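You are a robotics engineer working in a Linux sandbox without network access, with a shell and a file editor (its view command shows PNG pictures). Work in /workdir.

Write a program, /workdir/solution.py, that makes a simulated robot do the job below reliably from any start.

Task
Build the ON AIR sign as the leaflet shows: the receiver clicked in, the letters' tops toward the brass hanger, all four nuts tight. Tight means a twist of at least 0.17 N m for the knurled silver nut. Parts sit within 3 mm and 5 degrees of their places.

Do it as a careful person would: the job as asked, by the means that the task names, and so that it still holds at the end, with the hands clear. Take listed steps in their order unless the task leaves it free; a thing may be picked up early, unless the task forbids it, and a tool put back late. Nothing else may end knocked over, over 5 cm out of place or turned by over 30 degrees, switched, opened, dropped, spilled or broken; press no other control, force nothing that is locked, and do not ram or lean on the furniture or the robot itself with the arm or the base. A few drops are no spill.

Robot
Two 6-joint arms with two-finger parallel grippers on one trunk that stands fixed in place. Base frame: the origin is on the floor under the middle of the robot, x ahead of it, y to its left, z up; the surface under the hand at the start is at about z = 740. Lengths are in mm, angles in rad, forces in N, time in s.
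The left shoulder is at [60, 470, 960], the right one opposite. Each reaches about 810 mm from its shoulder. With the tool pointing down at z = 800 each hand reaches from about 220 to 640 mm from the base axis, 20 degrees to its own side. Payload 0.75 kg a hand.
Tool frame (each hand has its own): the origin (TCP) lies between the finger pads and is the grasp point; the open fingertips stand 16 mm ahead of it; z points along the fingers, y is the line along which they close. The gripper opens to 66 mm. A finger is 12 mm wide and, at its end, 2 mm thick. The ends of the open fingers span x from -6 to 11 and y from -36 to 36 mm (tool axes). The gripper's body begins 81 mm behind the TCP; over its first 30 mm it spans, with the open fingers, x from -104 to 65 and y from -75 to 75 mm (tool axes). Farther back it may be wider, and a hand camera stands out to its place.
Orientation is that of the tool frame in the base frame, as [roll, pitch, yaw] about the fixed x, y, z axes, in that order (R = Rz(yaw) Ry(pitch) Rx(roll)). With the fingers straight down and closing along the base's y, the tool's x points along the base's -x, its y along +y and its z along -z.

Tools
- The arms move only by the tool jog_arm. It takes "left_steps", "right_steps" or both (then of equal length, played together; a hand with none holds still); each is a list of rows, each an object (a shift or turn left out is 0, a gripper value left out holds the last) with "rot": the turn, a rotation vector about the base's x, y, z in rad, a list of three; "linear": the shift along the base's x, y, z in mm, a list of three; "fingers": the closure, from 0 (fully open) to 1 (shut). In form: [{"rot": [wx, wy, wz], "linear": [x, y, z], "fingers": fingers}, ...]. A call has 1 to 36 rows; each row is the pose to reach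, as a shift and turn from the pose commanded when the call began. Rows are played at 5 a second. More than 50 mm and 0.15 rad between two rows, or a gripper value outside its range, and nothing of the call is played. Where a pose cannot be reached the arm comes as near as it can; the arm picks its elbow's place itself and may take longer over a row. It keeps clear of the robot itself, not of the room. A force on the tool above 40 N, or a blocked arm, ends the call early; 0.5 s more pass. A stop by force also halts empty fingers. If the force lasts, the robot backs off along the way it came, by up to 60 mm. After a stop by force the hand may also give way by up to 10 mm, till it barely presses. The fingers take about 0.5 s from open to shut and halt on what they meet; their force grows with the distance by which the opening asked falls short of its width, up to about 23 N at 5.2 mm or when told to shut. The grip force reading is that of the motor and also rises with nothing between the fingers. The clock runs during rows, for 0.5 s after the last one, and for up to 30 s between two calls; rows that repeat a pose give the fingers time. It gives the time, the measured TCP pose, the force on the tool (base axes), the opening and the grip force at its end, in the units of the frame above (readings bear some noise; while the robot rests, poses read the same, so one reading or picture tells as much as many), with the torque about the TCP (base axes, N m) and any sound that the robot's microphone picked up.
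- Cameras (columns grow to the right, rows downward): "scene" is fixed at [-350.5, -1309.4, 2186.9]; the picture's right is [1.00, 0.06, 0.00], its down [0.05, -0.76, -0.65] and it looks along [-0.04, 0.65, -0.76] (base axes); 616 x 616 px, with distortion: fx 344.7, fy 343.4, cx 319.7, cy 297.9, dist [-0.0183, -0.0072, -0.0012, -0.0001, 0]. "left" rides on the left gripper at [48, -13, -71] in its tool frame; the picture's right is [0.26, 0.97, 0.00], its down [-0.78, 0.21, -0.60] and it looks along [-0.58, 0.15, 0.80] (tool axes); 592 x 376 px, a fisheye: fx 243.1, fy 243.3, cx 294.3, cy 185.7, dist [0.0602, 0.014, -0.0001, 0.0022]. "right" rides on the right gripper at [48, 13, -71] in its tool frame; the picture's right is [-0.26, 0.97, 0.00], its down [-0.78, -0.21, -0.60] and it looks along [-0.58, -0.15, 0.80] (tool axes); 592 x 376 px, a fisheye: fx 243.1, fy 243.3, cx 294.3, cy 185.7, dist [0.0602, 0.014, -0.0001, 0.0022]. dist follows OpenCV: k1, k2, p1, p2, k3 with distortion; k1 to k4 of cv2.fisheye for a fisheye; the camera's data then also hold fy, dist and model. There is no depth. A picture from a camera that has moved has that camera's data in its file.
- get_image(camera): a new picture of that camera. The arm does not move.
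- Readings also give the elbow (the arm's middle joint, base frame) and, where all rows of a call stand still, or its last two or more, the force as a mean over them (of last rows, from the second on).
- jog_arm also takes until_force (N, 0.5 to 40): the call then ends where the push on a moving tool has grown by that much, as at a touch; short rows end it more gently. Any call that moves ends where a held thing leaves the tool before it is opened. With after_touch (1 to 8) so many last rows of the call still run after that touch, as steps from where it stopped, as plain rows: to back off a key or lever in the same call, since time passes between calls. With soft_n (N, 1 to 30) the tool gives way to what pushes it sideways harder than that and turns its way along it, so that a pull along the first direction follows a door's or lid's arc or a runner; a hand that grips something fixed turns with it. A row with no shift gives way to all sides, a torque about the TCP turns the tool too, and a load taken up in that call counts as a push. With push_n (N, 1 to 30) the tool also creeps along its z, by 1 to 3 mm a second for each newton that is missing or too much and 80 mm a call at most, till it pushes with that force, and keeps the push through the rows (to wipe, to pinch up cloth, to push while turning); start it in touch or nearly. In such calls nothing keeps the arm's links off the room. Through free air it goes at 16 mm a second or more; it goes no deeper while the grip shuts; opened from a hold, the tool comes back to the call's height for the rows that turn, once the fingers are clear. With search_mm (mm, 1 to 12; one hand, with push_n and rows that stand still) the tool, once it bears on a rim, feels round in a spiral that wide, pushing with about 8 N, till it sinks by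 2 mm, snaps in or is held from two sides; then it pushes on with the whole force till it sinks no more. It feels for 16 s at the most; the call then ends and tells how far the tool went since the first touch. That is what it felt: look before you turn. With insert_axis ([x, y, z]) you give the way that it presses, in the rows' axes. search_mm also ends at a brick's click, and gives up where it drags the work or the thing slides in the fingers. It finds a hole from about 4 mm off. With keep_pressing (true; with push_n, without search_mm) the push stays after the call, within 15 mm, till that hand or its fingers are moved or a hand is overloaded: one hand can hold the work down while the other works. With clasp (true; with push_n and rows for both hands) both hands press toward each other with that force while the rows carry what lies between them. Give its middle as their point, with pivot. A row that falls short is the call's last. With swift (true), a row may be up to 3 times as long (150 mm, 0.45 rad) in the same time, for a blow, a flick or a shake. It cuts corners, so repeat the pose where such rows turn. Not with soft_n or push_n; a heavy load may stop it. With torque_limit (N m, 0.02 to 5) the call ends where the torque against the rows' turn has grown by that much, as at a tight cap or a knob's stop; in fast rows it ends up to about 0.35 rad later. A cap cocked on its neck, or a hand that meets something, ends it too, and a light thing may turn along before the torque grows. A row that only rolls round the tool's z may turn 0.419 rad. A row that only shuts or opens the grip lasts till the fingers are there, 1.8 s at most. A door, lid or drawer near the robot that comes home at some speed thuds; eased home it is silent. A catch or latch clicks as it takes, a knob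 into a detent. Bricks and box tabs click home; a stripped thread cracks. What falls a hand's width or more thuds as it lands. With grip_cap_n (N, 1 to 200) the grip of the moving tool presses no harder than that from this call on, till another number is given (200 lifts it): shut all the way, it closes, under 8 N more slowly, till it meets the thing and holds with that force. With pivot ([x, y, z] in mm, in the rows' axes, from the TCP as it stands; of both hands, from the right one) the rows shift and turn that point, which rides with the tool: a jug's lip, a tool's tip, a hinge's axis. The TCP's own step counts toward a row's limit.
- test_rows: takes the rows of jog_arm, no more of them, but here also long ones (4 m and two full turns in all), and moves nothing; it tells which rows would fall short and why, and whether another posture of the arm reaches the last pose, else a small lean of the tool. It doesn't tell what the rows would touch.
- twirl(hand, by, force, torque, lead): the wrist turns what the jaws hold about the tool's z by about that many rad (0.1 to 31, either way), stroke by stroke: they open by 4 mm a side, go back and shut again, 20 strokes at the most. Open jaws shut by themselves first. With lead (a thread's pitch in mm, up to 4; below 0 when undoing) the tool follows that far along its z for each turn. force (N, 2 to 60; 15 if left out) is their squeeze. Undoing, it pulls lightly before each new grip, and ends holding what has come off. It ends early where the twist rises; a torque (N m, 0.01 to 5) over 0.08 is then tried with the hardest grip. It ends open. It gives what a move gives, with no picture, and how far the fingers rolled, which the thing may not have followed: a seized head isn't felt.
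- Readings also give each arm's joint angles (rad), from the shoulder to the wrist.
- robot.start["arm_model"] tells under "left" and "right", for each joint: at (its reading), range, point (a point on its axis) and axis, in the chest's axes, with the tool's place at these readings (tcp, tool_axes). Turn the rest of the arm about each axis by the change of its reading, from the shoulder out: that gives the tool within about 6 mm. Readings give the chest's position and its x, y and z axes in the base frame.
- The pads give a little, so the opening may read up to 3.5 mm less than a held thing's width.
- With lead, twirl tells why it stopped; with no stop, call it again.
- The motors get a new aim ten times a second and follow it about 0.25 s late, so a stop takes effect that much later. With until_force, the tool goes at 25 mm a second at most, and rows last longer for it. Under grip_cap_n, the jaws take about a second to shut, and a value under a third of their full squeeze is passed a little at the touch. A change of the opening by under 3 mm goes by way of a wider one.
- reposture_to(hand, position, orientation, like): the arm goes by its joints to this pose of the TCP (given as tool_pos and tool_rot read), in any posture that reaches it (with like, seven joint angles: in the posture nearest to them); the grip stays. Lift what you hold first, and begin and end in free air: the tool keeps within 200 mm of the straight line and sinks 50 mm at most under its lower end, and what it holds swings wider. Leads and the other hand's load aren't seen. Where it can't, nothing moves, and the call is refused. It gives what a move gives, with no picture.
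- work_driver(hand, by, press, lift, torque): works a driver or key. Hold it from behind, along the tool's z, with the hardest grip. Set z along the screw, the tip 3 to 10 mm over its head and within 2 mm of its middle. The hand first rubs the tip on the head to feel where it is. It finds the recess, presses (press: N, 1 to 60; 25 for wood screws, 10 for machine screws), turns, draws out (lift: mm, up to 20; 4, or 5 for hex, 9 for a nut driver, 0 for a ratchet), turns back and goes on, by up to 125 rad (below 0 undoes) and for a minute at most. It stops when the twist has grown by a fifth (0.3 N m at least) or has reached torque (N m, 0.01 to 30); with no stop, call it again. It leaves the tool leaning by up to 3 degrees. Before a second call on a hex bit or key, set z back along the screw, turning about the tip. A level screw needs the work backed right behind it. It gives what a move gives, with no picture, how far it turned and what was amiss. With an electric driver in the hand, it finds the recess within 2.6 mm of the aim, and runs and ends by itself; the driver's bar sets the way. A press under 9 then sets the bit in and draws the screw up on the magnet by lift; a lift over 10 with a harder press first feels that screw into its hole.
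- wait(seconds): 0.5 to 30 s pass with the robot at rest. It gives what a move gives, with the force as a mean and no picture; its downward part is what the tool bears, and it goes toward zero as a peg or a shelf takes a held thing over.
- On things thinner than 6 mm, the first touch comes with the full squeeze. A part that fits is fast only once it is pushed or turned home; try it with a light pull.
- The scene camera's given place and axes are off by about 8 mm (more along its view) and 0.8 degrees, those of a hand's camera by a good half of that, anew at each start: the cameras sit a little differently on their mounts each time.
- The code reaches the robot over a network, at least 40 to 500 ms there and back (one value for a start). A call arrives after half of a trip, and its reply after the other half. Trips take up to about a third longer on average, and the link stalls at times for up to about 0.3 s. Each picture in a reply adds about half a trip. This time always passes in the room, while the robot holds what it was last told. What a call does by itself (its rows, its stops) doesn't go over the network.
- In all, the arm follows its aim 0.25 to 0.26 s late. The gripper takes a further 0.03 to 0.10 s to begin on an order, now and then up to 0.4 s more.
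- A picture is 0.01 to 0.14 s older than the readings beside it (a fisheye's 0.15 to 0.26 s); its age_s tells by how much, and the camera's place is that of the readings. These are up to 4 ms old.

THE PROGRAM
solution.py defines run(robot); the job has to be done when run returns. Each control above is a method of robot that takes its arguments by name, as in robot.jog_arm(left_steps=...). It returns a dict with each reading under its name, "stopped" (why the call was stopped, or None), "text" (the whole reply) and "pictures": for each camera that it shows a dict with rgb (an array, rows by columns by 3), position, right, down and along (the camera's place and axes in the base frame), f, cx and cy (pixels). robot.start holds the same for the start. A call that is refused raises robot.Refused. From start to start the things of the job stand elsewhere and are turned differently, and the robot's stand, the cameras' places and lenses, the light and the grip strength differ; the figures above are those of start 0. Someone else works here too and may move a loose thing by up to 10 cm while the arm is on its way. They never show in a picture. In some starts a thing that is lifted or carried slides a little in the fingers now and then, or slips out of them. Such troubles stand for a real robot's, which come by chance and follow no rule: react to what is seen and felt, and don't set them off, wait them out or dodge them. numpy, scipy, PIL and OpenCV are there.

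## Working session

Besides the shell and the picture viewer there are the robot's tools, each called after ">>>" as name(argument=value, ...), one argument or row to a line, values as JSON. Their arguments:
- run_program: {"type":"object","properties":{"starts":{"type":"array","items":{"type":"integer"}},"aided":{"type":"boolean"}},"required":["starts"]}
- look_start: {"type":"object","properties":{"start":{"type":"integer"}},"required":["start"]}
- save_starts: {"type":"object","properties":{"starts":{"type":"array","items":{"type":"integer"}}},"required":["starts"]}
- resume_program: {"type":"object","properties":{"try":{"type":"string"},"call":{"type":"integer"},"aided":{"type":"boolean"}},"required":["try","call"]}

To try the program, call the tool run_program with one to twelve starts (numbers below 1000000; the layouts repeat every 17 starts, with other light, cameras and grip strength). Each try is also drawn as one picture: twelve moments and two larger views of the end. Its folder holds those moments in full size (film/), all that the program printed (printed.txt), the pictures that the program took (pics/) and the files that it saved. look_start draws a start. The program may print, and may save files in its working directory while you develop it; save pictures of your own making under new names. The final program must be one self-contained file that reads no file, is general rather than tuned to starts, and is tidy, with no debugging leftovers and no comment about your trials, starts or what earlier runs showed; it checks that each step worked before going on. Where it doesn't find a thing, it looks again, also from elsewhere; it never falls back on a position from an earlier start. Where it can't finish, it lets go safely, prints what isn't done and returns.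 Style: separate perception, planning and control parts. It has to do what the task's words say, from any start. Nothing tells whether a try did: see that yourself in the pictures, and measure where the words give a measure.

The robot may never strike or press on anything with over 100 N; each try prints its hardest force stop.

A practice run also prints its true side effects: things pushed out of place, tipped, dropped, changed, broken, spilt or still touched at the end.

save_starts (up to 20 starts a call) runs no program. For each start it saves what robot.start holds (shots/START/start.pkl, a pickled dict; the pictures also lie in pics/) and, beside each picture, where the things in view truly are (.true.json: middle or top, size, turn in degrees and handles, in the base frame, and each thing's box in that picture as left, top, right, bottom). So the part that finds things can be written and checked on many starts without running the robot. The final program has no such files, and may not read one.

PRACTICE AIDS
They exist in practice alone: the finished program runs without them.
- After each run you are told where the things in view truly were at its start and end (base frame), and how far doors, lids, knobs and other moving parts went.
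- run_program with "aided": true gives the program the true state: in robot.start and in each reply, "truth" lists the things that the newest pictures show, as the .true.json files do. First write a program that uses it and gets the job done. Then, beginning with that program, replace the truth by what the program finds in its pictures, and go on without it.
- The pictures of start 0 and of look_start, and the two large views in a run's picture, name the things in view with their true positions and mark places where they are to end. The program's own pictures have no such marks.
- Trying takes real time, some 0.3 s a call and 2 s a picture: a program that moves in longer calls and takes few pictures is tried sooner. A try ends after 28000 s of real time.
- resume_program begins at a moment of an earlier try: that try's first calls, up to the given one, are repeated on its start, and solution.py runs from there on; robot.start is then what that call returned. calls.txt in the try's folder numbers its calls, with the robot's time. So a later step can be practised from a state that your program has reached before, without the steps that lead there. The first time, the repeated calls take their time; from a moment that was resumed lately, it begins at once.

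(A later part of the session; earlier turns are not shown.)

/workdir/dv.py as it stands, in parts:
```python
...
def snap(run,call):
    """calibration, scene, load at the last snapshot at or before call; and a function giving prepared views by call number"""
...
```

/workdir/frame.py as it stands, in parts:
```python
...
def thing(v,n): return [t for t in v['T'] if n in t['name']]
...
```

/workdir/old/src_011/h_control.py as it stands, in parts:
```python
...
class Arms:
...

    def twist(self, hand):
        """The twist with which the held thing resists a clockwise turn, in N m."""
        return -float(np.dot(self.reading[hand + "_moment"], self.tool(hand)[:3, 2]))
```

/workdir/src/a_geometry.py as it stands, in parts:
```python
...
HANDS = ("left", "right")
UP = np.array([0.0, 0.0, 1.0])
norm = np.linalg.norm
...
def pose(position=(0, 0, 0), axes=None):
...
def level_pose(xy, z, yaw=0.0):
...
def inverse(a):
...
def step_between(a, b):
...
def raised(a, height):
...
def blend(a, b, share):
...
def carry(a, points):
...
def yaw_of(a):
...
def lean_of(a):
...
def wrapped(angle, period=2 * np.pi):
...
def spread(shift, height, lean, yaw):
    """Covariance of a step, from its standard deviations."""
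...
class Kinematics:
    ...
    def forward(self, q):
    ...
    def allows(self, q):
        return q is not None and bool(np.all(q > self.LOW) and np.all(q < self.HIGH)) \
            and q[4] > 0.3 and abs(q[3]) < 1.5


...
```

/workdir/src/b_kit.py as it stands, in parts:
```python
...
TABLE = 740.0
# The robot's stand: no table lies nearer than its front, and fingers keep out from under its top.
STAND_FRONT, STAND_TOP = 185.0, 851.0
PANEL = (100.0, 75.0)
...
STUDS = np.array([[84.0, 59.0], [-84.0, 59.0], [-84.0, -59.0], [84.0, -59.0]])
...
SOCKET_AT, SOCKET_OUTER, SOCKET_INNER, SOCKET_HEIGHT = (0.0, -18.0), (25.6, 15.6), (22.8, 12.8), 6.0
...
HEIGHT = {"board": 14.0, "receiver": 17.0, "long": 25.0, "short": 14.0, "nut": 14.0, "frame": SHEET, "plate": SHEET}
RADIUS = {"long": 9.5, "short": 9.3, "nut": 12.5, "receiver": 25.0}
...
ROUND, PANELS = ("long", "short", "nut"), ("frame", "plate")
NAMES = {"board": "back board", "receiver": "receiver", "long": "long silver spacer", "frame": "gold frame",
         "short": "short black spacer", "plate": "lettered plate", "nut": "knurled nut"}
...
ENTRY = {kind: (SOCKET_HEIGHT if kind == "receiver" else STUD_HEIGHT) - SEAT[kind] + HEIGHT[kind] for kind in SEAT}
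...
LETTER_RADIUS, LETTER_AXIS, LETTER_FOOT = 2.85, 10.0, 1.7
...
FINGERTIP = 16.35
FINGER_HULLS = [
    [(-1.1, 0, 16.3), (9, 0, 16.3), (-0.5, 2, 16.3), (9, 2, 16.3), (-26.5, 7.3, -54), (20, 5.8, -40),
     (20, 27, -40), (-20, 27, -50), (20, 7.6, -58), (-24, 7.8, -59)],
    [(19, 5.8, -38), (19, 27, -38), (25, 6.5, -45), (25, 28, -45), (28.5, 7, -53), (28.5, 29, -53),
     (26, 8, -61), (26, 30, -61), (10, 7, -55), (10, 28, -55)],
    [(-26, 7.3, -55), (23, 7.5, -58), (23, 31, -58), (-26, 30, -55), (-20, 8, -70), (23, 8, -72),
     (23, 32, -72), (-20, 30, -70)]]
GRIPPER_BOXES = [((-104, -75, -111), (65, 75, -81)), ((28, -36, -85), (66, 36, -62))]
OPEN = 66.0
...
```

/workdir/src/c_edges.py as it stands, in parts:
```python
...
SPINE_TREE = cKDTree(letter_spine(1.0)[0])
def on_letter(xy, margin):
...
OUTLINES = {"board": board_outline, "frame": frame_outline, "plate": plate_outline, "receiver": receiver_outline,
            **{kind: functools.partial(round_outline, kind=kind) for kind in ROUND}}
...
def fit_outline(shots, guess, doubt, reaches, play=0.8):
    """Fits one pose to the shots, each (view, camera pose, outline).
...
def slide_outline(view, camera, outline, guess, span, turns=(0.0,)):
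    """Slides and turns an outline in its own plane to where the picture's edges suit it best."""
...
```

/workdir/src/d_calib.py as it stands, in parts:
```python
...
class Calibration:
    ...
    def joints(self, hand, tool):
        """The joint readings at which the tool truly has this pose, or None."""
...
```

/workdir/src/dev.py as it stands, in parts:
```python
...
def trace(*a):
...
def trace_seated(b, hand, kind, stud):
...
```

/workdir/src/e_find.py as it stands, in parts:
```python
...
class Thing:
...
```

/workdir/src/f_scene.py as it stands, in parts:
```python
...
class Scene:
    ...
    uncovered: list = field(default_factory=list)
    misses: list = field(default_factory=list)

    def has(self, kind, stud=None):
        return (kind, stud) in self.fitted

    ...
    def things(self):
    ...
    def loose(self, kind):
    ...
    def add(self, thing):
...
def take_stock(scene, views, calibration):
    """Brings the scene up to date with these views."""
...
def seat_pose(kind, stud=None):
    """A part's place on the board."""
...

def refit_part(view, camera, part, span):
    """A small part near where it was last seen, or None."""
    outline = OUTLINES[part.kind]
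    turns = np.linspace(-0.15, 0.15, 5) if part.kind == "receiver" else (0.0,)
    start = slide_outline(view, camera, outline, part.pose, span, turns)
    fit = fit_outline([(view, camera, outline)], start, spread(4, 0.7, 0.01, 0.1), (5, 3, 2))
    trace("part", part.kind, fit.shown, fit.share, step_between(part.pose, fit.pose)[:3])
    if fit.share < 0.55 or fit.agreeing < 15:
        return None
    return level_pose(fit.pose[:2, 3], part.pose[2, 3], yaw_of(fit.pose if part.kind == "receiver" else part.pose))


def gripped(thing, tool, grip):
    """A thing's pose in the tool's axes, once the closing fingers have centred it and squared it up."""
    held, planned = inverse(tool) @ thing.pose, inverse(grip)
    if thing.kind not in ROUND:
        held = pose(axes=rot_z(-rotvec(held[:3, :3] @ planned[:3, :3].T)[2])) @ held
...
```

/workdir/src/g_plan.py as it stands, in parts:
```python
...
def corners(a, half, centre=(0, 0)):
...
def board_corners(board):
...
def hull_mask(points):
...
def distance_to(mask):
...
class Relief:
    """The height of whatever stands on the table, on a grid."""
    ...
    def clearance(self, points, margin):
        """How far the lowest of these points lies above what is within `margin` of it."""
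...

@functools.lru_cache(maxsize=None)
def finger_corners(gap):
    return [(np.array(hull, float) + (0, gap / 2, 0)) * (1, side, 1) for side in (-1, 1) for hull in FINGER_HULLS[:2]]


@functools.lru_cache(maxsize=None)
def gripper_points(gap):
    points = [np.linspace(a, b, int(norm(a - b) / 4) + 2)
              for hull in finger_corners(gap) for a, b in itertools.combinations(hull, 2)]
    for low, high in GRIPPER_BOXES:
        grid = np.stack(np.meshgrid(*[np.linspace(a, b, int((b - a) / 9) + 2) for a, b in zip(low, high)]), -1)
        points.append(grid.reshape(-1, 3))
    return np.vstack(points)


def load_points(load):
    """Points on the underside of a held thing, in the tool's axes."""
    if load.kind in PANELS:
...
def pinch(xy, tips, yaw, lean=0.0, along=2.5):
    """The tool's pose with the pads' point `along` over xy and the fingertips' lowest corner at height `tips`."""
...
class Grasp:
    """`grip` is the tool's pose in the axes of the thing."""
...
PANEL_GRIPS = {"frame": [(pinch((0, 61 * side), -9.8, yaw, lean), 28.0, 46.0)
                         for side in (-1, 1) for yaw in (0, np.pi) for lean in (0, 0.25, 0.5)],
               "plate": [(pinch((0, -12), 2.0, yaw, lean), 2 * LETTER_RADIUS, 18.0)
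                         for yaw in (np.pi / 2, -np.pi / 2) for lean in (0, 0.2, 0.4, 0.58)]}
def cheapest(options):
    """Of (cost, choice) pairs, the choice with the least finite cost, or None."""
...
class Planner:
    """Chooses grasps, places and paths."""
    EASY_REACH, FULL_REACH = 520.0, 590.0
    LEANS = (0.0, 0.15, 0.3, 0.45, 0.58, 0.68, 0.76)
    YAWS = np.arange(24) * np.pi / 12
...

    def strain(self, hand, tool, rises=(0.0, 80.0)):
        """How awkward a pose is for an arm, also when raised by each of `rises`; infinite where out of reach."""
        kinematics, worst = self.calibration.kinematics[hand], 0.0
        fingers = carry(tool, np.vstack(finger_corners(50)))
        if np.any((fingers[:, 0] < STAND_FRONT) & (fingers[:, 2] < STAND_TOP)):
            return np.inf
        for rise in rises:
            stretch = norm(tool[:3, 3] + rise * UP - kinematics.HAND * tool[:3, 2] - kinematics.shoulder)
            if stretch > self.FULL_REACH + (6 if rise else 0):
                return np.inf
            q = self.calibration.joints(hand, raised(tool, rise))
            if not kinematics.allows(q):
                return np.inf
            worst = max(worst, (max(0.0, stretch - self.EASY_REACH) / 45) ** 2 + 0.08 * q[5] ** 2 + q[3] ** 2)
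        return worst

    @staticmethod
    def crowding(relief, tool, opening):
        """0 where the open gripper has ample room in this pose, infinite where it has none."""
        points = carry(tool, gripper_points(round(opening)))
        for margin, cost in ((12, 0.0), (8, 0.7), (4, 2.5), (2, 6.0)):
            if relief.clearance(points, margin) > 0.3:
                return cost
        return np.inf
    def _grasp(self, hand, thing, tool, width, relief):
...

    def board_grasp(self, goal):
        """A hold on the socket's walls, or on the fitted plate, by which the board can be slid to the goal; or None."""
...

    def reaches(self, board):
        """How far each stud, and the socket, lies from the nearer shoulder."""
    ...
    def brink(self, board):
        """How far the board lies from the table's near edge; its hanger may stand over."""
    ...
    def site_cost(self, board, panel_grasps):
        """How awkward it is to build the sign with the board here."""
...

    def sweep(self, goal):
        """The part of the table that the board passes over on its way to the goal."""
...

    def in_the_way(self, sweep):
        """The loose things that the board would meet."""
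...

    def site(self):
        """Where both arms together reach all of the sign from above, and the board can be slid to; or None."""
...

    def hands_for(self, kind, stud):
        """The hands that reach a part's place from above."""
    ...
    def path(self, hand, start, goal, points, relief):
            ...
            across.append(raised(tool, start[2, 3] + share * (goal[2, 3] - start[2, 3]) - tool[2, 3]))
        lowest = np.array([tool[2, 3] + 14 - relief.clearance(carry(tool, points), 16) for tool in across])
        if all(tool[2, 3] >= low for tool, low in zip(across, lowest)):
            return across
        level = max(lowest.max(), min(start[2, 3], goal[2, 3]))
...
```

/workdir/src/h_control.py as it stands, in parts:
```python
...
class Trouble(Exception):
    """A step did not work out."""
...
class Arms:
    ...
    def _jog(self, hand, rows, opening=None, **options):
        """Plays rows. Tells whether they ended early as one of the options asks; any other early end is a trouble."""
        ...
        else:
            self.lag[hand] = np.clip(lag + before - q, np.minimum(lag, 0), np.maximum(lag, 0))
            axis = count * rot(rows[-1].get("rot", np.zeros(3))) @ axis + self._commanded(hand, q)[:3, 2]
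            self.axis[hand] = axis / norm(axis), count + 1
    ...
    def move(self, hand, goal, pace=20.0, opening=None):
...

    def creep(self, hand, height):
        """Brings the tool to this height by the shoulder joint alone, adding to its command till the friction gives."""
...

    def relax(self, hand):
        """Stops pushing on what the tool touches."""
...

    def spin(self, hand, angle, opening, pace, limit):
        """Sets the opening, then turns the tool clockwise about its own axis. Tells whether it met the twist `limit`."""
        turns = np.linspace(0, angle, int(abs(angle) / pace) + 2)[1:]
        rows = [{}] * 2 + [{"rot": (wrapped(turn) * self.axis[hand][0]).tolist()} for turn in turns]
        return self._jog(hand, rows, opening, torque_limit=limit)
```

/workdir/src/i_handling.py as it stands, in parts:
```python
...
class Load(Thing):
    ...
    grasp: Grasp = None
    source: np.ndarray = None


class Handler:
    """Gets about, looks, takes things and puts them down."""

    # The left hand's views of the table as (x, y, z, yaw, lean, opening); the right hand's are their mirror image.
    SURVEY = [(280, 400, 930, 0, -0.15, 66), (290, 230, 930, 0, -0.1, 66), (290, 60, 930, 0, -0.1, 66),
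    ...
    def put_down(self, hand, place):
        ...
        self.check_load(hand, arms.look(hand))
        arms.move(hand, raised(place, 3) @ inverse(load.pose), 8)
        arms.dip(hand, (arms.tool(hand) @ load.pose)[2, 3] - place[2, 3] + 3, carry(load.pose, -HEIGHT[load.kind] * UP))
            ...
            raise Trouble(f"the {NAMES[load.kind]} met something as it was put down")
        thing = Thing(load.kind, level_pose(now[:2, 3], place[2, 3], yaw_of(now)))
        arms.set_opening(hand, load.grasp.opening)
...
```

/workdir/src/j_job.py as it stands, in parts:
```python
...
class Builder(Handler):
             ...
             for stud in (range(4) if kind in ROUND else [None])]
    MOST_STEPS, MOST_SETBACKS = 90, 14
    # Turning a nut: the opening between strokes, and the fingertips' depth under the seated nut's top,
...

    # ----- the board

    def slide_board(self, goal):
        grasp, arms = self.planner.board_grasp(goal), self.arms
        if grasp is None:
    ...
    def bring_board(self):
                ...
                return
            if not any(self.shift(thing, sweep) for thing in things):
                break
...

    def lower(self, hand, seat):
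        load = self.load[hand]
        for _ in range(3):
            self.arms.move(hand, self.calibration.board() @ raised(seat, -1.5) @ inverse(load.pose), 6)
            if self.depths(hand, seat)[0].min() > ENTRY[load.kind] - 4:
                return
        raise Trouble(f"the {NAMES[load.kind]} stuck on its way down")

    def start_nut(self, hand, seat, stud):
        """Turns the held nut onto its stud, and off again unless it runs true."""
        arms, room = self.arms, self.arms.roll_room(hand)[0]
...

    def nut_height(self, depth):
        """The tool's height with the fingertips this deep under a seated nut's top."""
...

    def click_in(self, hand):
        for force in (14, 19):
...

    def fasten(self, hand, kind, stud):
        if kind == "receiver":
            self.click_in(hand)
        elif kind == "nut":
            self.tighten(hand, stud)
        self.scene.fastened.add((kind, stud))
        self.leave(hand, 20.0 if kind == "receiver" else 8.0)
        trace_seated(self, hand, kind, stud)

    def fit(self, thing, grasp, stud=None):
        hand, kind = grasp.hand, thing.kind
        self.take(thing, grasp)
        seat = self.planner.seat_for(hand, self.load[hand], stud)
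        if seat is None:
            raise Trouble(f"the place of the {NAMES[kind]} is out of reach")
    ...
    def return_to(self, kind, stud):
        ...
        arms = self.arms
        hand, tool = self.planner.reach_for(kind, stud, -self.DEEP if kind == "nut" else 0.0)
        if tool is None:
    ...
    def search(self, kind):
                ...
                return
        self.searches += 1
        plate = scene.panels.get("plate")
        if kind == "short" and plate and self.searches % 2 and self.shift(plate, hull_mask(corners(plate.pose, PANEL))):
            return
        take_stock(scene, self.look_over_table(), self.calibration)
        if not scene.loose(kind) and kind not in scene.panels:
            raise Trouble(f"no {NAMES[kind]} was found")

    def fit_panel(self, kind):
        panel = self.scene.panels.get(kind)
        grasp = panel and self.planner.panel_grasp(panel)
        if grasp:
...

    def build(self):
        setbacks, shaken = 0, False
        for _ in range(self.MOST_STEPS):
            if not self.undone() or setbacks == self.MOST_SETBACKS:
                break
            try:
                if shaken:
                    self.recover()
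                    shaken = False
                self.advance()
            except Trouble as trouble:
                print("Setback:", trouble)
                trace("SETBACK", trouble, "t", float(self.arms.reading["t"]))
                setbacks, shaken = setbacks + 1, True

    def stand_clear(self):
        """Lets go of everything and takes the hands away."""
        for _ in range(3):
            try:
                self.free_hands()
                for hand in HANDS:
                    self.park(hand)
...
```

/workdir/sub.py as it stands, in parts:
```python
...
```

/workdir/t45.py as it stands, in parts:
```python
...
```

```bash
cd /workdir && python - <<'E'
from sub import *
# ---- kit
sub('b_kit.py','''# The robot's stand: no table lies nearer than its front, and fingers keep out from under its top.
STAND_FRONT, STAND_TOP = 185.0, 851.0''','''# The robot's stand: no table lies nearer than its front, and the arms don't go under its top.
STAND_FRONT, STAND_TOP = 178.0, 826.0''')
# ---- scene
sub('f_scene.py','''    misses: list = field(default_factory=list)
''','''    misses: list = field(default_factory=list)
    # The (hand, tool pose) pairs at which something went wrong.
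    mishaps: list = field(default_factory=list)
''')
between('f_scene.py','def refit_part(','def gripped(','''def refit_part(view, camera, part, span):
    """A small part near where it was last seen, or None."""
    if part.kind in ROUND:
        outlines, turns = [OUTLINES[part.kind], functools.partial(held_round_outline, kind=part.kind)], (0.0,)
    else:
        outlines, turns = [OUTLINES[part.kind]], np.linspace(-0.15, 0.15, 5)
    for outline, least in zip(outlines, (0.55, 0.7)):
        start = slide_outline(view, camera, outline, part.pose, span, turns)
        fit = fit_outline([(view, camera, outline)], start, spread(4, 0.7, 0.01, 0.1), (5, 3, 2))
        trace("part", part.kind, fit.shown, fit.share, step_between(part.pose, fit.pose)[:3])
        if fit.share > least and fit.agreeing >= 15:
            return level_pose(fit.pose[:2, 3], part.pose[2, 3], yaw_of(part.pose if part.kind in ROUND else fit.pose))
    return None


''')
# ---- plan
between('g_plan.py','@functools.lru_cache(maxsize=None)\ndef finger_corners','def load_points','''@functools.lru_cache(maxsize=None)
def gripper_points(gap, camera=True):
    fingers = [(np.array(hull, float) + (0, gap / 2, 0)) * (1, side, 1) for side in (-1, 1) for hull in FINGER_HULLS[:2]]
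    points = [np.linspace(a, b, int(norm(a - b) / 4) + 2) for hull in fingers for a, b in itertools.combinations(hull, 2)]
    for low, high in [BODY_BOX, CAMERA_BOX] if camera else [BODY_BOX]:
        grid = np.stack(np.meshgrid(*[np.linspace(a, b, int((b - a) / 9) + 2) for a, b in zip(low, high)]), -1)
        points.append(grid.reshape(-1, 3))
    return np.vstack(points)


def stand_gap(tool):
    """How far the open gripper keeps from the robot's stand."""
    points = carry(tool, gripper_points(OPEN, camera=False))
    return np.maximum(points[:, 0] - STAND_FRONT, points[:, 2] - STAND_TOP).min()


''')
sub('b_kit.py','GRIPPER_BOXES = [((-104, -75, -111), (65, 75, -81)), ((28, -36, -85), (66, 36, -62))]','BODY_BOX, CAMERA_BOX = ((-104, -75, -111), (65, 75, -81)), ((28, -36, -85), (66, 36, -62))')
sub('g_plan.py','LEANS = (0.0, 0.15, 0.3, 0.45, 0.58, 0.68, 0.76)','LEANS = (0.0, 0.15, 0.3, 0.45, 0.58, 0.68, 0.76, 0.84, 0.91)')
between('g_plan.py','    def strain(','    @staticmethod\n    def crowding','''    def strain(self, hand, tool, rises=(0.0, 80.0)):
        """How awkward a pose is for an arm, also when raised by each of `rises`; infinite where out of reach."""
        kinematics, worst = self.calibration.kinematics[hand], 0.0
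        for rise in rises:
            stretch = norm(tool[:3, 3] + rise * UP - kinematics.HAND * tool[:3, 2] - kinematics.shoulder)
            if stretch > self.FULL_REACH + (6 if rise else 0):
                return np.inf
            q = self.calibration.joints(hand, raised(tool, rise))
            if not kinematics.allows(q):
                return np.inf
            gap = np.inf if rise or tool[0, 3] > 360 else stand_gap(kinematics.forward(q))
            if gap < -2:
                return np.inf
            worst = max(worst, (max(0.0, stretch - self.EASY_REACH) / 45) ** 2 + 0.08 * q[5] ** 2 + q[3] ** 2
                        + max(0.0, 12 - gap) / 3)
        return worst + 2 * sum(other == hand and norm(tool[:2, 3] - a[:2, 3]) < 35 and norm(tool[:3, :3] - a[:3, :3]) < 0.45
                               for other, a in self.scene.mishaps)

''')
between('g_plan.py','    def board_grasp(','    def reaches(','''    def board_grasp(self, board, goal):
        """A hold on the socket's walls, or on the fitted plate, by which the board can be slid to the goal; or None."""
        relief, options = Relief(self.scene, board, self.scene.parts), []
        if self.scene.has("plate"):
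            for hand, (grip, width, opening) in itertools.product(HANDS, PANEL_GRIPS["plate"]):
                grip = seat_pose("plate") @ grip
                options.append((self.strain(hand, board @ grip), Grasp(hand, grip, width, opening)))
        else:
            for hand, lean, k in itertools.product(HANDS, self.LEANS[:-2], range(4)):
                tool = board @ pinch(SOCKET_AT, 1.0, k * np.pi / 2, lean)
                cost, grasp = self._grasp(hand, board, tool, 2 * SOCKET_OUTER[1 - k % 2], relief)
                options.append((cost + 0.5 * (k % 2), grasp))
        way = [blend(board, goal, share) for share in np.linspace(0.15, 1, 7)]
        return cheapest((cost + max(self.strain(grasp.hand, a @ grasp.grip) for a in way) + 6 * lean_of(grasp.grip), grasp)
                        for cost, grasp in options if np.isfinite(cost))

''')
between('g_plan.py','    def sweep(','    def in_the_way(','''    @staticmethod
    def sweep(route):
        """The part of the table that the board passes over as it is slid from each of these poses to the next."""
        return np.any([hull_mask(np.vstack([board_corners(blend(a, b, share)) for share in np.linspace(0, 1, 5)]))
                       for a, b in zip(route, route[1:])], axis=0)

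''')
between('g_plan.py','    def site(','    def hands_for(','''    def route(self):
        """The board's poses from where it lies to where both arms together reach all of it from above; or None."""
        board = self.calibration.board()
        rests = Relief(self.scene, None, self.scene.things()).height > TABLE
        blocked = (distance_to(rests) < 7) & (distance_to(hull_mask(board_corners(board))) > 3)
        goals = [level_pose((x, y), board[2, 3], yaw_of(board) + turn) for x in range(290, 400, 12)
                 for y in range(-60, 61, 20) for turn in np.radians(np.arange(-90, 91, 15))]
        options, panel_grasps = [], {kind: self.panel_grasps(panel) for kind, panel in self.scene.panels.items()}
        for goal in goals:
            cost = self.site_cost(goal, panel_grasps)
            if np.isfinite(cost):
                sweep = self.sweep([board, goal])
                clearing = sum(6 if thing.kind in PANELS else 1.2 for thing in self.in_the_way(sweep))
                options.append((cost + clearing + 1.5 * abs(step_between(board, goal)[5]) + 50 * (blocked & sweep).any(), goal))
        goals = [goal for _, goal in sorted(options, key=lambda option: option[0])[:90:3]]
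        routes = [[board, goal] for goal in goals]
        routes += [[board, level_pose(blend(board, goal, share)[:2, 3], board[2, 3], yaw_of(board)), goal]
                   for goal in goals for share in (0.8, 0.6)]
        return next((route for route in routes if not (blocked & self.sweep(route)).any()
                     and all(self.brink(b) > -10 and self.board_grasp(a, b) for a, b in zip(route, route[1:]))), None)

''')
sub('g_plan.py','''        lowest = np.array([tool[2, 3] + 14 - relief.clearance(carry(tool, points), 16) for tool in across])
''','''        lowest = np.array([tool[2, 3] + 14 - relief.clearance(carry(tool, points), 16) for tool in across])
        lowest = np.maximum(lowest, [STAND_TOP + 30 if stand_gap(tool) < 8 else 0 for tool in across])
''')
# ---- control
between('h_control.py','    def creep(','    def relax(','')
sub('h_control.py','''            self.lag[hand] = np.clip(lag + before - q, np.minimum(lag, 0), np.maximum(lag, 0))
''','''            left = lag + before - q
            self.lag[hand] = np.r_[left[:3], np.clip(left, np.minimum(lag, 0), np.maximum(lag, 0))[3:]]
''')
sub('h_control.py','''    def spin(self''','''    def twist(self, hand):
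        """The torque on the wrist against a clockwise turn, its own friction included."""
        axis = self.calibration.kinematics[hand].forward(self.q[hand])[:3, 2]
        return -float(axis @ self.reading[hand + "_moment"])

    def spin(self''')
sub('h_control.py','''        rows = [{}] * 2 + [{"rot": (wrapped(turn) * self.axis[hand][0]).tolist()} for turn in turns]''','''        rows = [{"rot": (wrapped(turn) * self.axis[hand][0]).tolist()} for turn in np.r_[0, 0, turns, [angle] * dwell]]''')
sub('h_control.py','def spin(self, hand, angle, opening, pace, limit):','def spin(self, hand, angle, opening, pace, limit, dwell=0):')
E
grep -n "finger_corners\|GRIPPER_BOXES\|\.site()\|creep" src/*.py toy.py | head; cat toy.py
```

```text
src/j_job.py:47:        goal = self.planner.site()
src/j_job.py:145:        arms.creep(hand, self.nut_height(self.SHALLOW))
src/j_job.py:151:            arms.creep(hand, self.nut_height(self.DEEP))
src/j_job.py:216:            arms.creep(hand, self.nut_height(self.DEEP))
# kinematic toy world: exercises the job's logic without pictures
from t14 import *
import dv,random,sys
G=vars(dv); LOG=[]
def tr(*a):
    if a[0] in SHOW: print(*a)
SHOW=set(sys.argv[3].split(',')) if len(sys.argv)>3 else {'SETBACK'}
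for n in ('trace_jog','trace_aim','trace_seated'): G[n]=lambda *a:None
G['trace']=tr
class Robot:
    class Refused(Exception): pass
    def __init__(s,p):
        s.K={h:Kinematics(h) for h in HANDS}; s.p=p; s.t=0
        s.cmd={'left':tool_pose([350,33,1010]),'right':tool_pose([395,-294,1050])}; s.gap={h:66. for h in HANDS}; s.turn=0
        pic=dict(position=[0,0,0],right=[1,0,0],down=[0,1,0],along=[0,0,1]); s.start=dict(s.reply(),pictures={h:pic for h in HANDS})
    def reply(s,stopped=None,heard=None):
        r={'stopped':stopped,'t':s.t,'heard':heard,'text':''}
        for h in HANDS:
            K=s.K[h]; q=K.backward(s.cmd[h]); assert q is not None
            reach=norm((carry(K.forward(q),-K.HAND*UP)-K.shoulder)[:2])/500
            T=K.forward(q-np.array([0.0,0.005-0.0256*reach,-0.013,-0.001,0.004,0.005]))
            r.update({h+'_tool_pos':T[:3,3],h+'_tool_rot':Rotation.from_matrix(T[:3,:3]).as_euler('xyz'),h+'_finger_gap':s.gap[h],h+'_moment':[0,0,.1],h+'_wrist_force':[0,0,0],h+'_joint angles':np.insert(q,2,0)})
        return r
    def jog_arm(s,**k):
        h='left' if 'left_steps' in k else 'right'; rows=k[h+'_steps']; C=s.cmd[h]; prev=C
        assert 1<=len(rows)<=36
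        for r in rows:
            T=pose(C[:3,3]+r.get('linear',[0,0,0]),rot(r.get('rot',[0,0,0]))@C[:3,:3]); d=step_between(prev,T); prev=T
            if norm(d[:3])>50 or norm(d[3:])>(.419 if norm(d[3:5])<.02 and norm(d[:3])<.1 else .15): print('REFUSED',d); raise s.Refused('long')
        s.cmd[h]=T; s.t+=len(rows)*.2+.8; stopped=None
        f=rows[-1].get('fingers')
        if f is not None: s.gap[h]=66*(1-f) if f<1 else s.width
        if 'torque_limit' in k:
            s.turn+=1
            if k['torque_limit']==.18 and len(rows)>30 and random.random()<.8: stopped='the torque grew'
        if not stopped and random.random()<s.p:
            stopped='left the tool' if B.load[h] and random.random()<.5 else 'force'
            if stopped!='force': 
                s.gap[h]=0; ld=B.load[h]; WORLD.append(Thing(ld.kind,ld.source))
        return s.reply(stopped,'snap' if k.get('push_n',0)>10 and random.random()<.4 else None)
def stock(scene,views,cal):
    if scene.bare is None: vars(scene).update({k:v for k,v in vars(S).items() if k in ('parts','panels','rests','bare','edge')})
    if 'plate' not in scene.panels or norm(scene.panels['plate'].xy-P0)>30: WORLD.extend(HIDDEN); HIDDEN.clear()
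    while WORLD: scene.add(WORLD.pop())
G['take_stock']=stock; G['fit_mount']=lambda v,n:(n,1); G['measure_held']=lambda *a:None
def cob(v,cal): cal.set_board(C.board(),1,.01); return {'l':1}
G['calibrate_on_board']=cob
G['track_board']=lambda v,cal,sc,ld=None: None if random.random()<R.p*3 else cal.board()
G['find_board_again']=lambda *a:True
Arms.look=lambda s,h:View(h,s.q[h],s.gap(h),None,None); Arms.prepare=lambda s,v:v
Handler.refit=lambda s,h,t,sp: random.random()>R.p*3
_d=Scene.doubt
def doubt(s,t): _d(s,t); WORLD.append(t)
Scene.doubt=doubt
_c=Handler.close_on
def close_on(s,g,k): R.width=g.width-1; _c(s,g,k)
Handler.close_on=close_on
_r=Builder.return_to
def ret(s,k,st): R.width=24 if k=='nut' else 0; _r(s,k,st)
Builder.return_to=ret
_dp=Builder.depths
def dp(s,h,seat):
    r=_dp(s,h,seat); return (np.array([1.]),.5) if s.load[h].kind=='nut' else r
Builder.depths=dp
import collections; SB=collections.Counter()
def tr(*a):
    if a[0]=='SETBACK': SB[str(a[1])[:44]]+=1
    elif a[0] in SHOW: print(*a)
G['trace']=tr
for s in eval(sys.argv[1]):
    random.seed(s); C,S,P=scene_of(s); WORLD=[]; P0=S.panels['plate'].xy
    HIDDEN=[Thing(k,level_pose(c,TABLE+HEIGHT[k],y)) for k,c,y in truth(s) if k in ROUND and lies_over(S.panels['plate'].pose,c[:2],-2)]
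    for k in ROUND:
        if sum(t.kind==k for t in S.parts+HIDDEN)<4: WORLD.append(Thing(k,level_pose((560,-20),TABLE+HEIGHT[k])))
    R=Robot(float(sys.argv[2])); B=Builder(R); t0=time.time()
    G['print']=lambda *a:None
    B.build(); B.stand_clear(); print(s,'undone',len(B.undone()),dict(SB),SB.clear() or '','t %.0f'%R.t,'cpu %.0f'%(time.time()-t0),flush=True)
```

```bash
cd /workdir && python - <<'E'
from sub import *
sub('h_control.py','def spin(self, hand, angle, opening, pace, limit, dwell=0):','def spin(self, hand, angle, opening, pace, limit=None):')
sub('h_control.py','''np.r_[0, 0, turns, [angle] * dwell]]
        return self._jog(hand, rows, opening, torque_limit=limit)''','''np.r_[0, 0, turns]]
        return self._jog(hand, rows, opening, **({"torque_limit": limit} if limit else {}))''')
# ---- handling
sub('i_handling.py','''    source: np.ndarray = None
''','''    source: np.ndarray = None

    def overhang(self):
        """How far the fingertips stand below the thing's underside."""
        tips = [(x, side * self.grasp.width / 2, FINGERTIP) for x in (-1, 9) for side in (-1, 1)]
        return max(0.0, -HEIGHT[self.kind] - carry(inverse(self.pose), tips)[:, 2].min())
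''')
between('i_handling.py','''        arms.move(hand, raised(place, 3) @ inverse(load.pose), 8)''','''        thing = Thing(load.kind, level_pose(now''','''        low = raised(place, load.overhang())
        arms.move(hand, raised(low, 3) @ inverse(load.pose), 8)
        arms.dip(hand, (arms.tool(hand) @ load.pose)[2, 3] - low[2, 3] + 3, carry(load.pose, -HEIGHT[load.kind] * UP))
        now = arms.tool(hand) @ load.pose
        trace("put", now[:3, 3] - place[:3, 3], np.degrees(lean_of(now)), load.overhang())
        if now[2, 3] > low[2, 3] + 5:
            raise Trouble(f"the {NAMES[load.kind]} met something as it was put down")
''')
sub('i_handling.py','''        self.free_hands()
        if self.scene.bare''','''        self.scene.mishaps += [(hand, self.arms.tool(hand)) for hand in HANDS if self.arms.tool(hand)[2, 3] < 880]
        self.free_hands()
        if self.scene.bare''')
# ---- job
between('j_job.py','    MOST_STEPS, MOST','    # ----- the board','''    MOST_FRUITLESS_STEPS = 20
    # Turning a nut: the opening between strokes, and the fingertips' heights over the board at which
    # they grip firmly, and at which they pass over a letter beside the nut.
    NUT_OPENING, FIRM, SHALLOW = 31.0, (52.5, 57.5), (57.3, 60.7)
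    # The turn that a nut runs freely, the least turn that makes it tight, the twist that it has to
    # withstand, and the wrist's own friction.
    FREE_RUN, TIGHT_RUN, TWIST, IDLE_TWIST = 35.6, 37.4, 0.17, 0.12

    def __init__(self, robot):
        super().__init__(robot)
        self.sited, self.searches = False, 0

''')
sub('j_job.py','self.planner.board_grasp(goal), self.arms','self.planner.board_grasp(self.calibration.board(), goal), self.arms')
between('j_job.py','        goal = self.planner.site()','            if not any(self.shift(thing, sweep)','''        route = self.planner.route()
        if route is None:
            raise Trouble("no place was found for the back board")
        sweep = self.planner.sweep(route)
        for _ in range(12):
            things = self.planner.in_the_way(sweep)
            if not things:
                for goal in route[1:]:
                    self.slide_board(goal)
                self.sited = True
                return
''')
between('j_job.py','    def lower(','    def start_nut(','''    def lower(self, hand, seat):
        load = self.load[hand]
        for _ in range(3):
            short = load.overhang() if load.kind in ROUND else 0.0
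            self.arms.move(hand, self.calibration.board() @ raised(seat, short - 1.5) @ inverse(load.pose), 6)
            if self.depths(hand, seat)[0].min() > ENTRY[load.kind] - short - 4:
                return
        raise Trouble(f"the {NAMES[load.kind]} stuck on its way down")

''')
between('j_job.py','    def nut_height(','    def click_in(','''    def keep_height(self, hand, low, high):
        """Brings the fingertips to between these heights over the board."""
        for _ in range(2):
            tips = self.arms.tool(hand)[2, 3] - FINGERTIP - self.calibration.board()[2, 3]
            if not low <= tips <= high:
                self.arms.dip(hand, tips - (low + high) / 2, FINGERTIP * UP)

    def wind_back(self, hand, stud):
        """Opens the fingers and turns them back round the nut."""
        self.arms.set_opening(hand, self.NUT_OPENING)
        heights = self.SHALLOW if on_letter(STUDS[stud], self.NUT_OPENING / 2 + 10) else self.FIRM
        for lift in (0, 2, 4):
            self.keep_height(hand, *np.add(heights, lift))
            if not self.arms.spin(hand, -self.arms.roll_room(hand)[1], self.NUT_OPENING, 0.4, 0.2):
                return
        raise Trouble("the open fingers met something")

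    def stroke(self, hand, stud, angle, pace):
        """Grips the nut and turns it. Tells whether it withstood the twist."""
        arms, turns = self.arms, self.scene.nut_turns
        room = arms.roll_room(hand)[0]
        try:
            stopped = arms.spin(hand, min(angle, room), 0, pace, self.TWIST)
        finally:
            turns[stud] += room - arms.roll_room(hand)[0]
            trace("stroke", stud, pace, turns[stud], arms.tool(hand)[:3, 3], arms.gap(hand), arms.twist(hand))
        if arms.gap(hand) < RADIUS["nut"]:
            raise Trouble("the fingers slipped off the nut")
        return stopped or arms.twist(hand) > self.IDLE_TWIST + self.TWIST

    def tighten(self, hand, stud):
        """Runs a nut down, then turns it slowly till it withstands the twist; twice over if that comes early."""
        turns, withstood = self.scene.nut_turns, False
        for _ in range(14):
            self.wind_back(hand, stud)
            again, free = withstood, self.FREE_RUN - turns[stud]
            if free > 0.4 and not again:
                withstood = self.stroke(hand, stud, free, 0.4)
                continue
            self.keep_height(hand, *self.FIRM)
            withstood = self.stroke(hand, stud, 3.6, 0.11)
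            if withstood and (again or turns[stud] > self.TIGHT_RUN):
                return
        raise Trouble("the nut would not get tight")

''')
between('j_job.py','    def fasten(','    def fit(','''    def fasten(self, hand, kind, stud):
        """Clicks the receiver in, or tightens a nut and then turns it on as far as the grip allows; and lets go."""
        if kind == "receiver":
            self.click_in(hand)
        elif kind == "nut":
            self.tighten(hand, stud)
        self.scene.fastened.add((kind, stud))
        if kind == "nut":
            self.arms.spin(hand, 0.55, 0, 0.06)
            trace("push", stud, self.arms.twist(hand), self.arms.gap(hand), self.arms.reading[hand + "_finger_force"])
        self.leave(hand, 20.0 if kind == "receiver" else 8.0)
        trace_seated(self, hand, kind, stud)

''')
sub('j_job.py','''stud, -self.DEEP if kind == "nut" else 0.0)''','''stud, -6.5 if kind == "nut" else 0.0)''')
sub('j_job.py','''            arms.creep(hand, self.nut_height(self.DEEP))
''','''            self.keep_height(hand, *self.FIRM)
''')
between('j_job.py','        self.searches += 1','    def fit_panel(','''        self.searches += 1
        plate = scene.panels.get("plate")
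        if kind not in PANELS and plate and not scene.loose(kind) and self.searches in (1, 3) \\
                and self.shift(plate, hull_mask(corners(plate.pose, PANEL))):
            return
        take_stock(scene, self.look_over_table(), self.calibration)
        if not scene.loose(kind) and kind not in scene.panels:
            scene.misses.clear()
            raise Trouble(f"no {NAMES[kind]} was found")

''')
between('j_job.py','    def build(','    def stand_clear(','''    def build(self):
        fewest, fruitless, shaken = len(self.ORDER), 0, False
        while self.undone() and fruitless < self.MOST_FRUITLESS_STEPS:
            try:
                if shaken:
                    self.recover()
                    shaken = False
                self.advance()
            except Trouble as trouble:
                print("Setback:", trouble)
                trace("SETBACK", trouble, "t", float(self.arms.reading["t"]))
                shaken = True
            fruitless += 1
            if len(self.undone()) < fewest:
                fewest, fruitless, self.searches = len(self.undone()), 0, 0

''')
E
sed -i "s/k\['torque_limit'\]==.18/k['torque_limit']==.17/" toy.py
python - <<'E'
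from dv import *
print([bool(on_letter(s,25.5)) for s in STUDS],SPINE_TREE.query(STUDS)[0]-LETTER_RADIUS)
for run,c in (('013_start123',42),):
    C,S,L,view=snap(run,c); P=Planner(C,S); t=time.time(); r=P.route(); print(time.time()-t,[(a[:2,3],round(np.degrees(yaw_of(a)))) for a in r],[(g.hand,lean_of(g.grip)) for g in map(P.board_grasp,r,r[1:])],[t.kind for t in P.in_the_way(P.sweep(r))])
E
python t45.py 013_start128 454 short; python t45.py 013_start133 434 short; python toy.py "range(0,17,2)" 0 > tmp/toy0.txt & python toy.py "range(1,17,2)" 0; wait; cat tmp/toy0.txt
```

```text
[False, False, True, False] [38.56 41.82 22.89 29.28]
1.1339030265808105 [(array([543.71,  11.69]), -4), (array([388.74, -13.66]), -4), (array([350., -20.]), -94)] [('right', 0.68), ('right', 0.0)] ['nut', 'receiver', 'nut', 'long', 'plate']
[354.17 -20.72] -88.98383834102184 [509.89 536.89 469.99 434.38 527.11]
[627.81 -21.11] [np.float64(750.7328618620035), np.float64(723.8204907717175)]
left [(0.0, None), (0.15, None), (0.3, None), (0.45, None), (0.58, None), (0.68, None), (0.76, None), (0.84, None), (0.91, None)]
right [(0.0, None), (0.15, None), (0.3, None), (0.45, None), (0.58, None), (0.68, None), (0.76, None), (0.84, np.float64(1.8)), (0.91, None)]
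transfer [False, True] ['nut']
[305.99   1.54] -88.512987909108 [495.72 488.2  427.99 429.9  521.42]
[245.27 134.18] [np.float64(383.5325510129371), np.float64(631.9496013701064)]
left [(0.0, np.float64(3.5)), (0.15, np.float64(2.7)), (0.3, np.float64(1.3)), (0.45, np.float64(1.1)), (0.58, np.float64(1.6)), (0.68, np.float64(1.4)), (0.76, np.float64(1.5)), (0.84, np.float64(1.6)), (0.91, np.float64(1.7))]
right [(0.0, None), (0.15, None), (0.3, np.float64(11.1)), (0.45, None), (0.58, None), (0.68, None), (0.76, None), (0.84, None), (0.91, None)]
transfer [True, True] ['nut']Traceback (most recent call last):
  File "/workdir/toy.py", line 77, in <module>
    B.build(); B.stand_clear(); print(s,'undone',len(B.undone()),dict(SB),SB.clear() or '','t %.0f'%R.t,'cpu %.0f'%(time.time()-t0),flush=True)
    ~~~~~~~^^
  File "/workdir/src/j_job.py", line 308, in build
    self.advance()
    ~~~~~~~~~~~~^^
  File "/workdir/src/j_job.py", line 299, in advance
    self.fit_part(kind, studs)
    ~~~~~~~~~~~~~^^^^^^^^^^^^^
  File "/workdir/src/j_job.py", line 275, in fit_part
    self.fit(*choice)
    ~~~~~~~~^^^^^^^^^
  File "/workdir/src/j_job.py", line 219, in fit
    self.fasten(hand, kind, stud)
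    ~~~~~~~~~~~^^^^^^^^^^^^^^^^^^
  File "/workdir/src/j_job.py", line 201, in fasten
    trace("push", stud, self.arms.twist(hand), self.arms.gap(hand), self.arms.reading[hand + "_finger_force"])
                                                                    ~~~~~~~~~~~~~~~~~^^^^^^^^^^^^^^^^^^^^^^^^
KeyError: 'right_finger_force'
Traceback (most recent call last):
  File "/workdir/toy.py", line 77, in <module>
    B.build(); B.stand_clear(); print(s,'undone',len(B.undone()),dict(SB),SB.clear() or '','t %.0f'%R.t,'cpu %.0f'%(time.time()-t0),flush=True)
    ~~~~~~~^^
  File "/workdir/src/j_job.py", line 308, in build
    self.advance()
    ~~~~~~~~~~~~^^
  File "/workdir/src/j_job.py", line 299, in advance
    self.fit_part(kind, studs)
    ~~~~~~~~~~~~~^^^^^^^^^^^^^
  File "/workdir/src/j_job.py", line 275, in fit_part
    self.fit(*choice)
    ~~~~~~~~^^^^^^^^^
  File "/workdir/src/j_job.py", line 219, in fit
    self.fasten(hand, kind, stud)
    ~~~~~~~~~~~^^^^^^^^^^^^^^^^^^
  File "/workdir/src/j_job.py", line 201, in fasten
    trace("push", stud, self.arms.twist(hand), self.arms.gap(hand), self.arms.reading[hand + "_finger_force"])
                                                                    ~~~~~~~~~~~~~~~~~^^^^^^^^^^^^^^^^^^^^^^^^
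KeyError: 'left_finger_force'
```

```bash
cd /workdir && sed -i "s/h+'_moment':\[0,0,.1\]/h+'_finger_force':0,h+'_moment':[0,0,.1]/" toy.py && python - <<'E'
from sub import *
sub('a_geometry.py','q[4] > 0.3 and','q[4] > 0.18 and')
E
python t45.py 013_start128 454 short | tail -2;  python toy.py "range(0,17,2)" 0 > tmp/toy0.txt & python toy.py "range(1,17,2)" 0; wait; cat tmp/toy0.txt
```

```text
right [(0.0, None), (0.15, None), (0.3, None), (0.45, None), (0.58, None), (0.68, None), (0.76, None), (0.84, np.float64(1.8)), (0.91, np.float64(1.8))]
transfer [False, True] ['nut']
1 undone 0 {'the receiver did not click': 1}  t 1137 cpu 10
3 undone 0 {}  t 1132 cpu 10
5 undone 0 {}  t 1116 cpu 10
7 undone 0 {}  t 1132 cpu 10
9 undone 0 {}  t 1259 cpu 12
11 undone 0 {}  t 1168 cpu 13
13 undone 0 {}  t 1116 cpu 11
15 undone 0 {}  t 1262 cpu 11
0 undone 0 {'the receiver did not click': 1}  t 1200 cpu 13
2 undone 0 {}  t 1106 cpu 12
4 undone 0 {}  t 1172 cpu 11
6 undone 0 {'the receiver did not click': 1}  t 1149 cpu 10
8 undone 0 {}  t 1312 cpu 15
10 undone 0 {}  t 1313 cpu 15
12 undone 0 {'the receiver did not click': 1}  t 1185 cpu 10
14 undone 0 {}  t 1133 cpu 9
16 undone 0 {}  t 1248 cpu 14
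```

```bash
cd /workdir && (python toy.py "range(0,17,3)" 0.008 > tmp/toy0.txt 2>&1 & python toy.py "range(1,17,3)" 0.008 2>&1 | cut -c1-40,200-; wait; cut -c1-40 tmp/toy0.txt); ./build.sh
```

```text
/workdir/src/g_plan.py:36: RuntimeWarnin
  return GRID * cv2.distanceTransform((~
1 undone 0 {'the right arm force': 3, 't
4 undone 0 {'the left arm force': 1, 'th
7 undone 6 {'the short black spacer was  'the right arm force': 2, 'the left arm force': 3}  t 1545 cpu 20
10 undone 0 {'the right arm force': 3, '
13 undone 0 {'the right arm force': 5}  
16 undone 0 {'the long silver spacer was'the back board was no longer in its place': 1}  t 1500 cpu 19
0 undone 6 {"the short black spacer didn
3 undone 0 {'the back board was no longe
6 undone 0 {'the left arm force': 4, 'th
9 undone 6 {'the left arm force': 3, "th
12 undone 0 {'the left arm left the tool
15 undone 0 {'the right arm force': 1, '
```

```bash
cd /workdir && grep -E "^(0|9) " tmp/toy0.txt; python toy.py "[0]" 0.008 STEP,TAKE,put 2>&1 | tail -42 | cut -c1-120 | head -30
```

```text
0 undone 6 {"the short black spacer didn't stay where it ": 1, 'the gold frame was no longer in its place': 1, 'the back board was no longer in its place': 2, 'the right arm force': 2, 'no short black spacer was found': 11, 'the left arm force': 2}  t 1750 cpu 26
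9 undone 6 {'the left arm force': 3, "the short black spacer didn't stay where it ": 1, 'no short black spacer was found': 12, 'the right arm force': 2}  t 1798 cpu 25
STEP long [1] t 406.4
TAKE long left [241. 162.] lean 0.0 cost 0.047779192010063545
STEP frame [None] t 443.59999999999997
TAKE frame left [495. 190.] lean 0.0 cost 0.0814691283784124
STEP frame [None] t 478.99999999999994
TAKE frame left [495. 190.] lean 0.0 cost 0.9874075612505413
STEP short [0, 1, 2, 3] t 514.1999999999999
TAKE short left [373.88 169.89] lean 0.0 cost 0.004532197871840098
put [-2.07  1.97 -2.99] 0.7944276601833088 0.0
STEP short [0, 1, 2, 3] t 561.1999999999998
TAKE short left [371.81 171.86] lean 2.580956827951785e-08 cost 0.004531989648536994
STEP short [0, 1, 3] t 600.5999999999996
TAKE short right [ 349. -264.] lean 0.0 cost 0.0007219982204253158
put [-2.85 -2.03 -2.98] 0.9712939965643835 0.0
STEP short [0, 1, 3] t 646.9999999999995
TAKE short right [ 346.15 -266.03] lean 0.0 cost 0.0007220126046159499
STEP short [0, 1] t 683.7999999999993
TAKE short right [ 272. -436.] lean 0.0 cost 0.0008257284062739033
STEP short [1] t 722.399999999999
STEP short [1] t 735.999999999999
TAKE plate right [ 492. -442.] lean 0.0 cost 0.010767426265678228
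put [-1.92 -1.59 -3.  ] 0.6662390134619894 0.0
STEP short [1] t 772.3999999999987
STEP short [1] t 784.9999999999987
STEP short [1] t 839.9999999999986
TAKE plate right [ 468.08 -151.59] lean 0.0 cost 0.17692615225779118
put [-3.   -0.65 -2.99] 0.8764490643183236 0.0
STEP short [1] t 873.9999999999985
STEP short [1] t 884.1999999999986
STEP short [1] t 958.7999999999984
```

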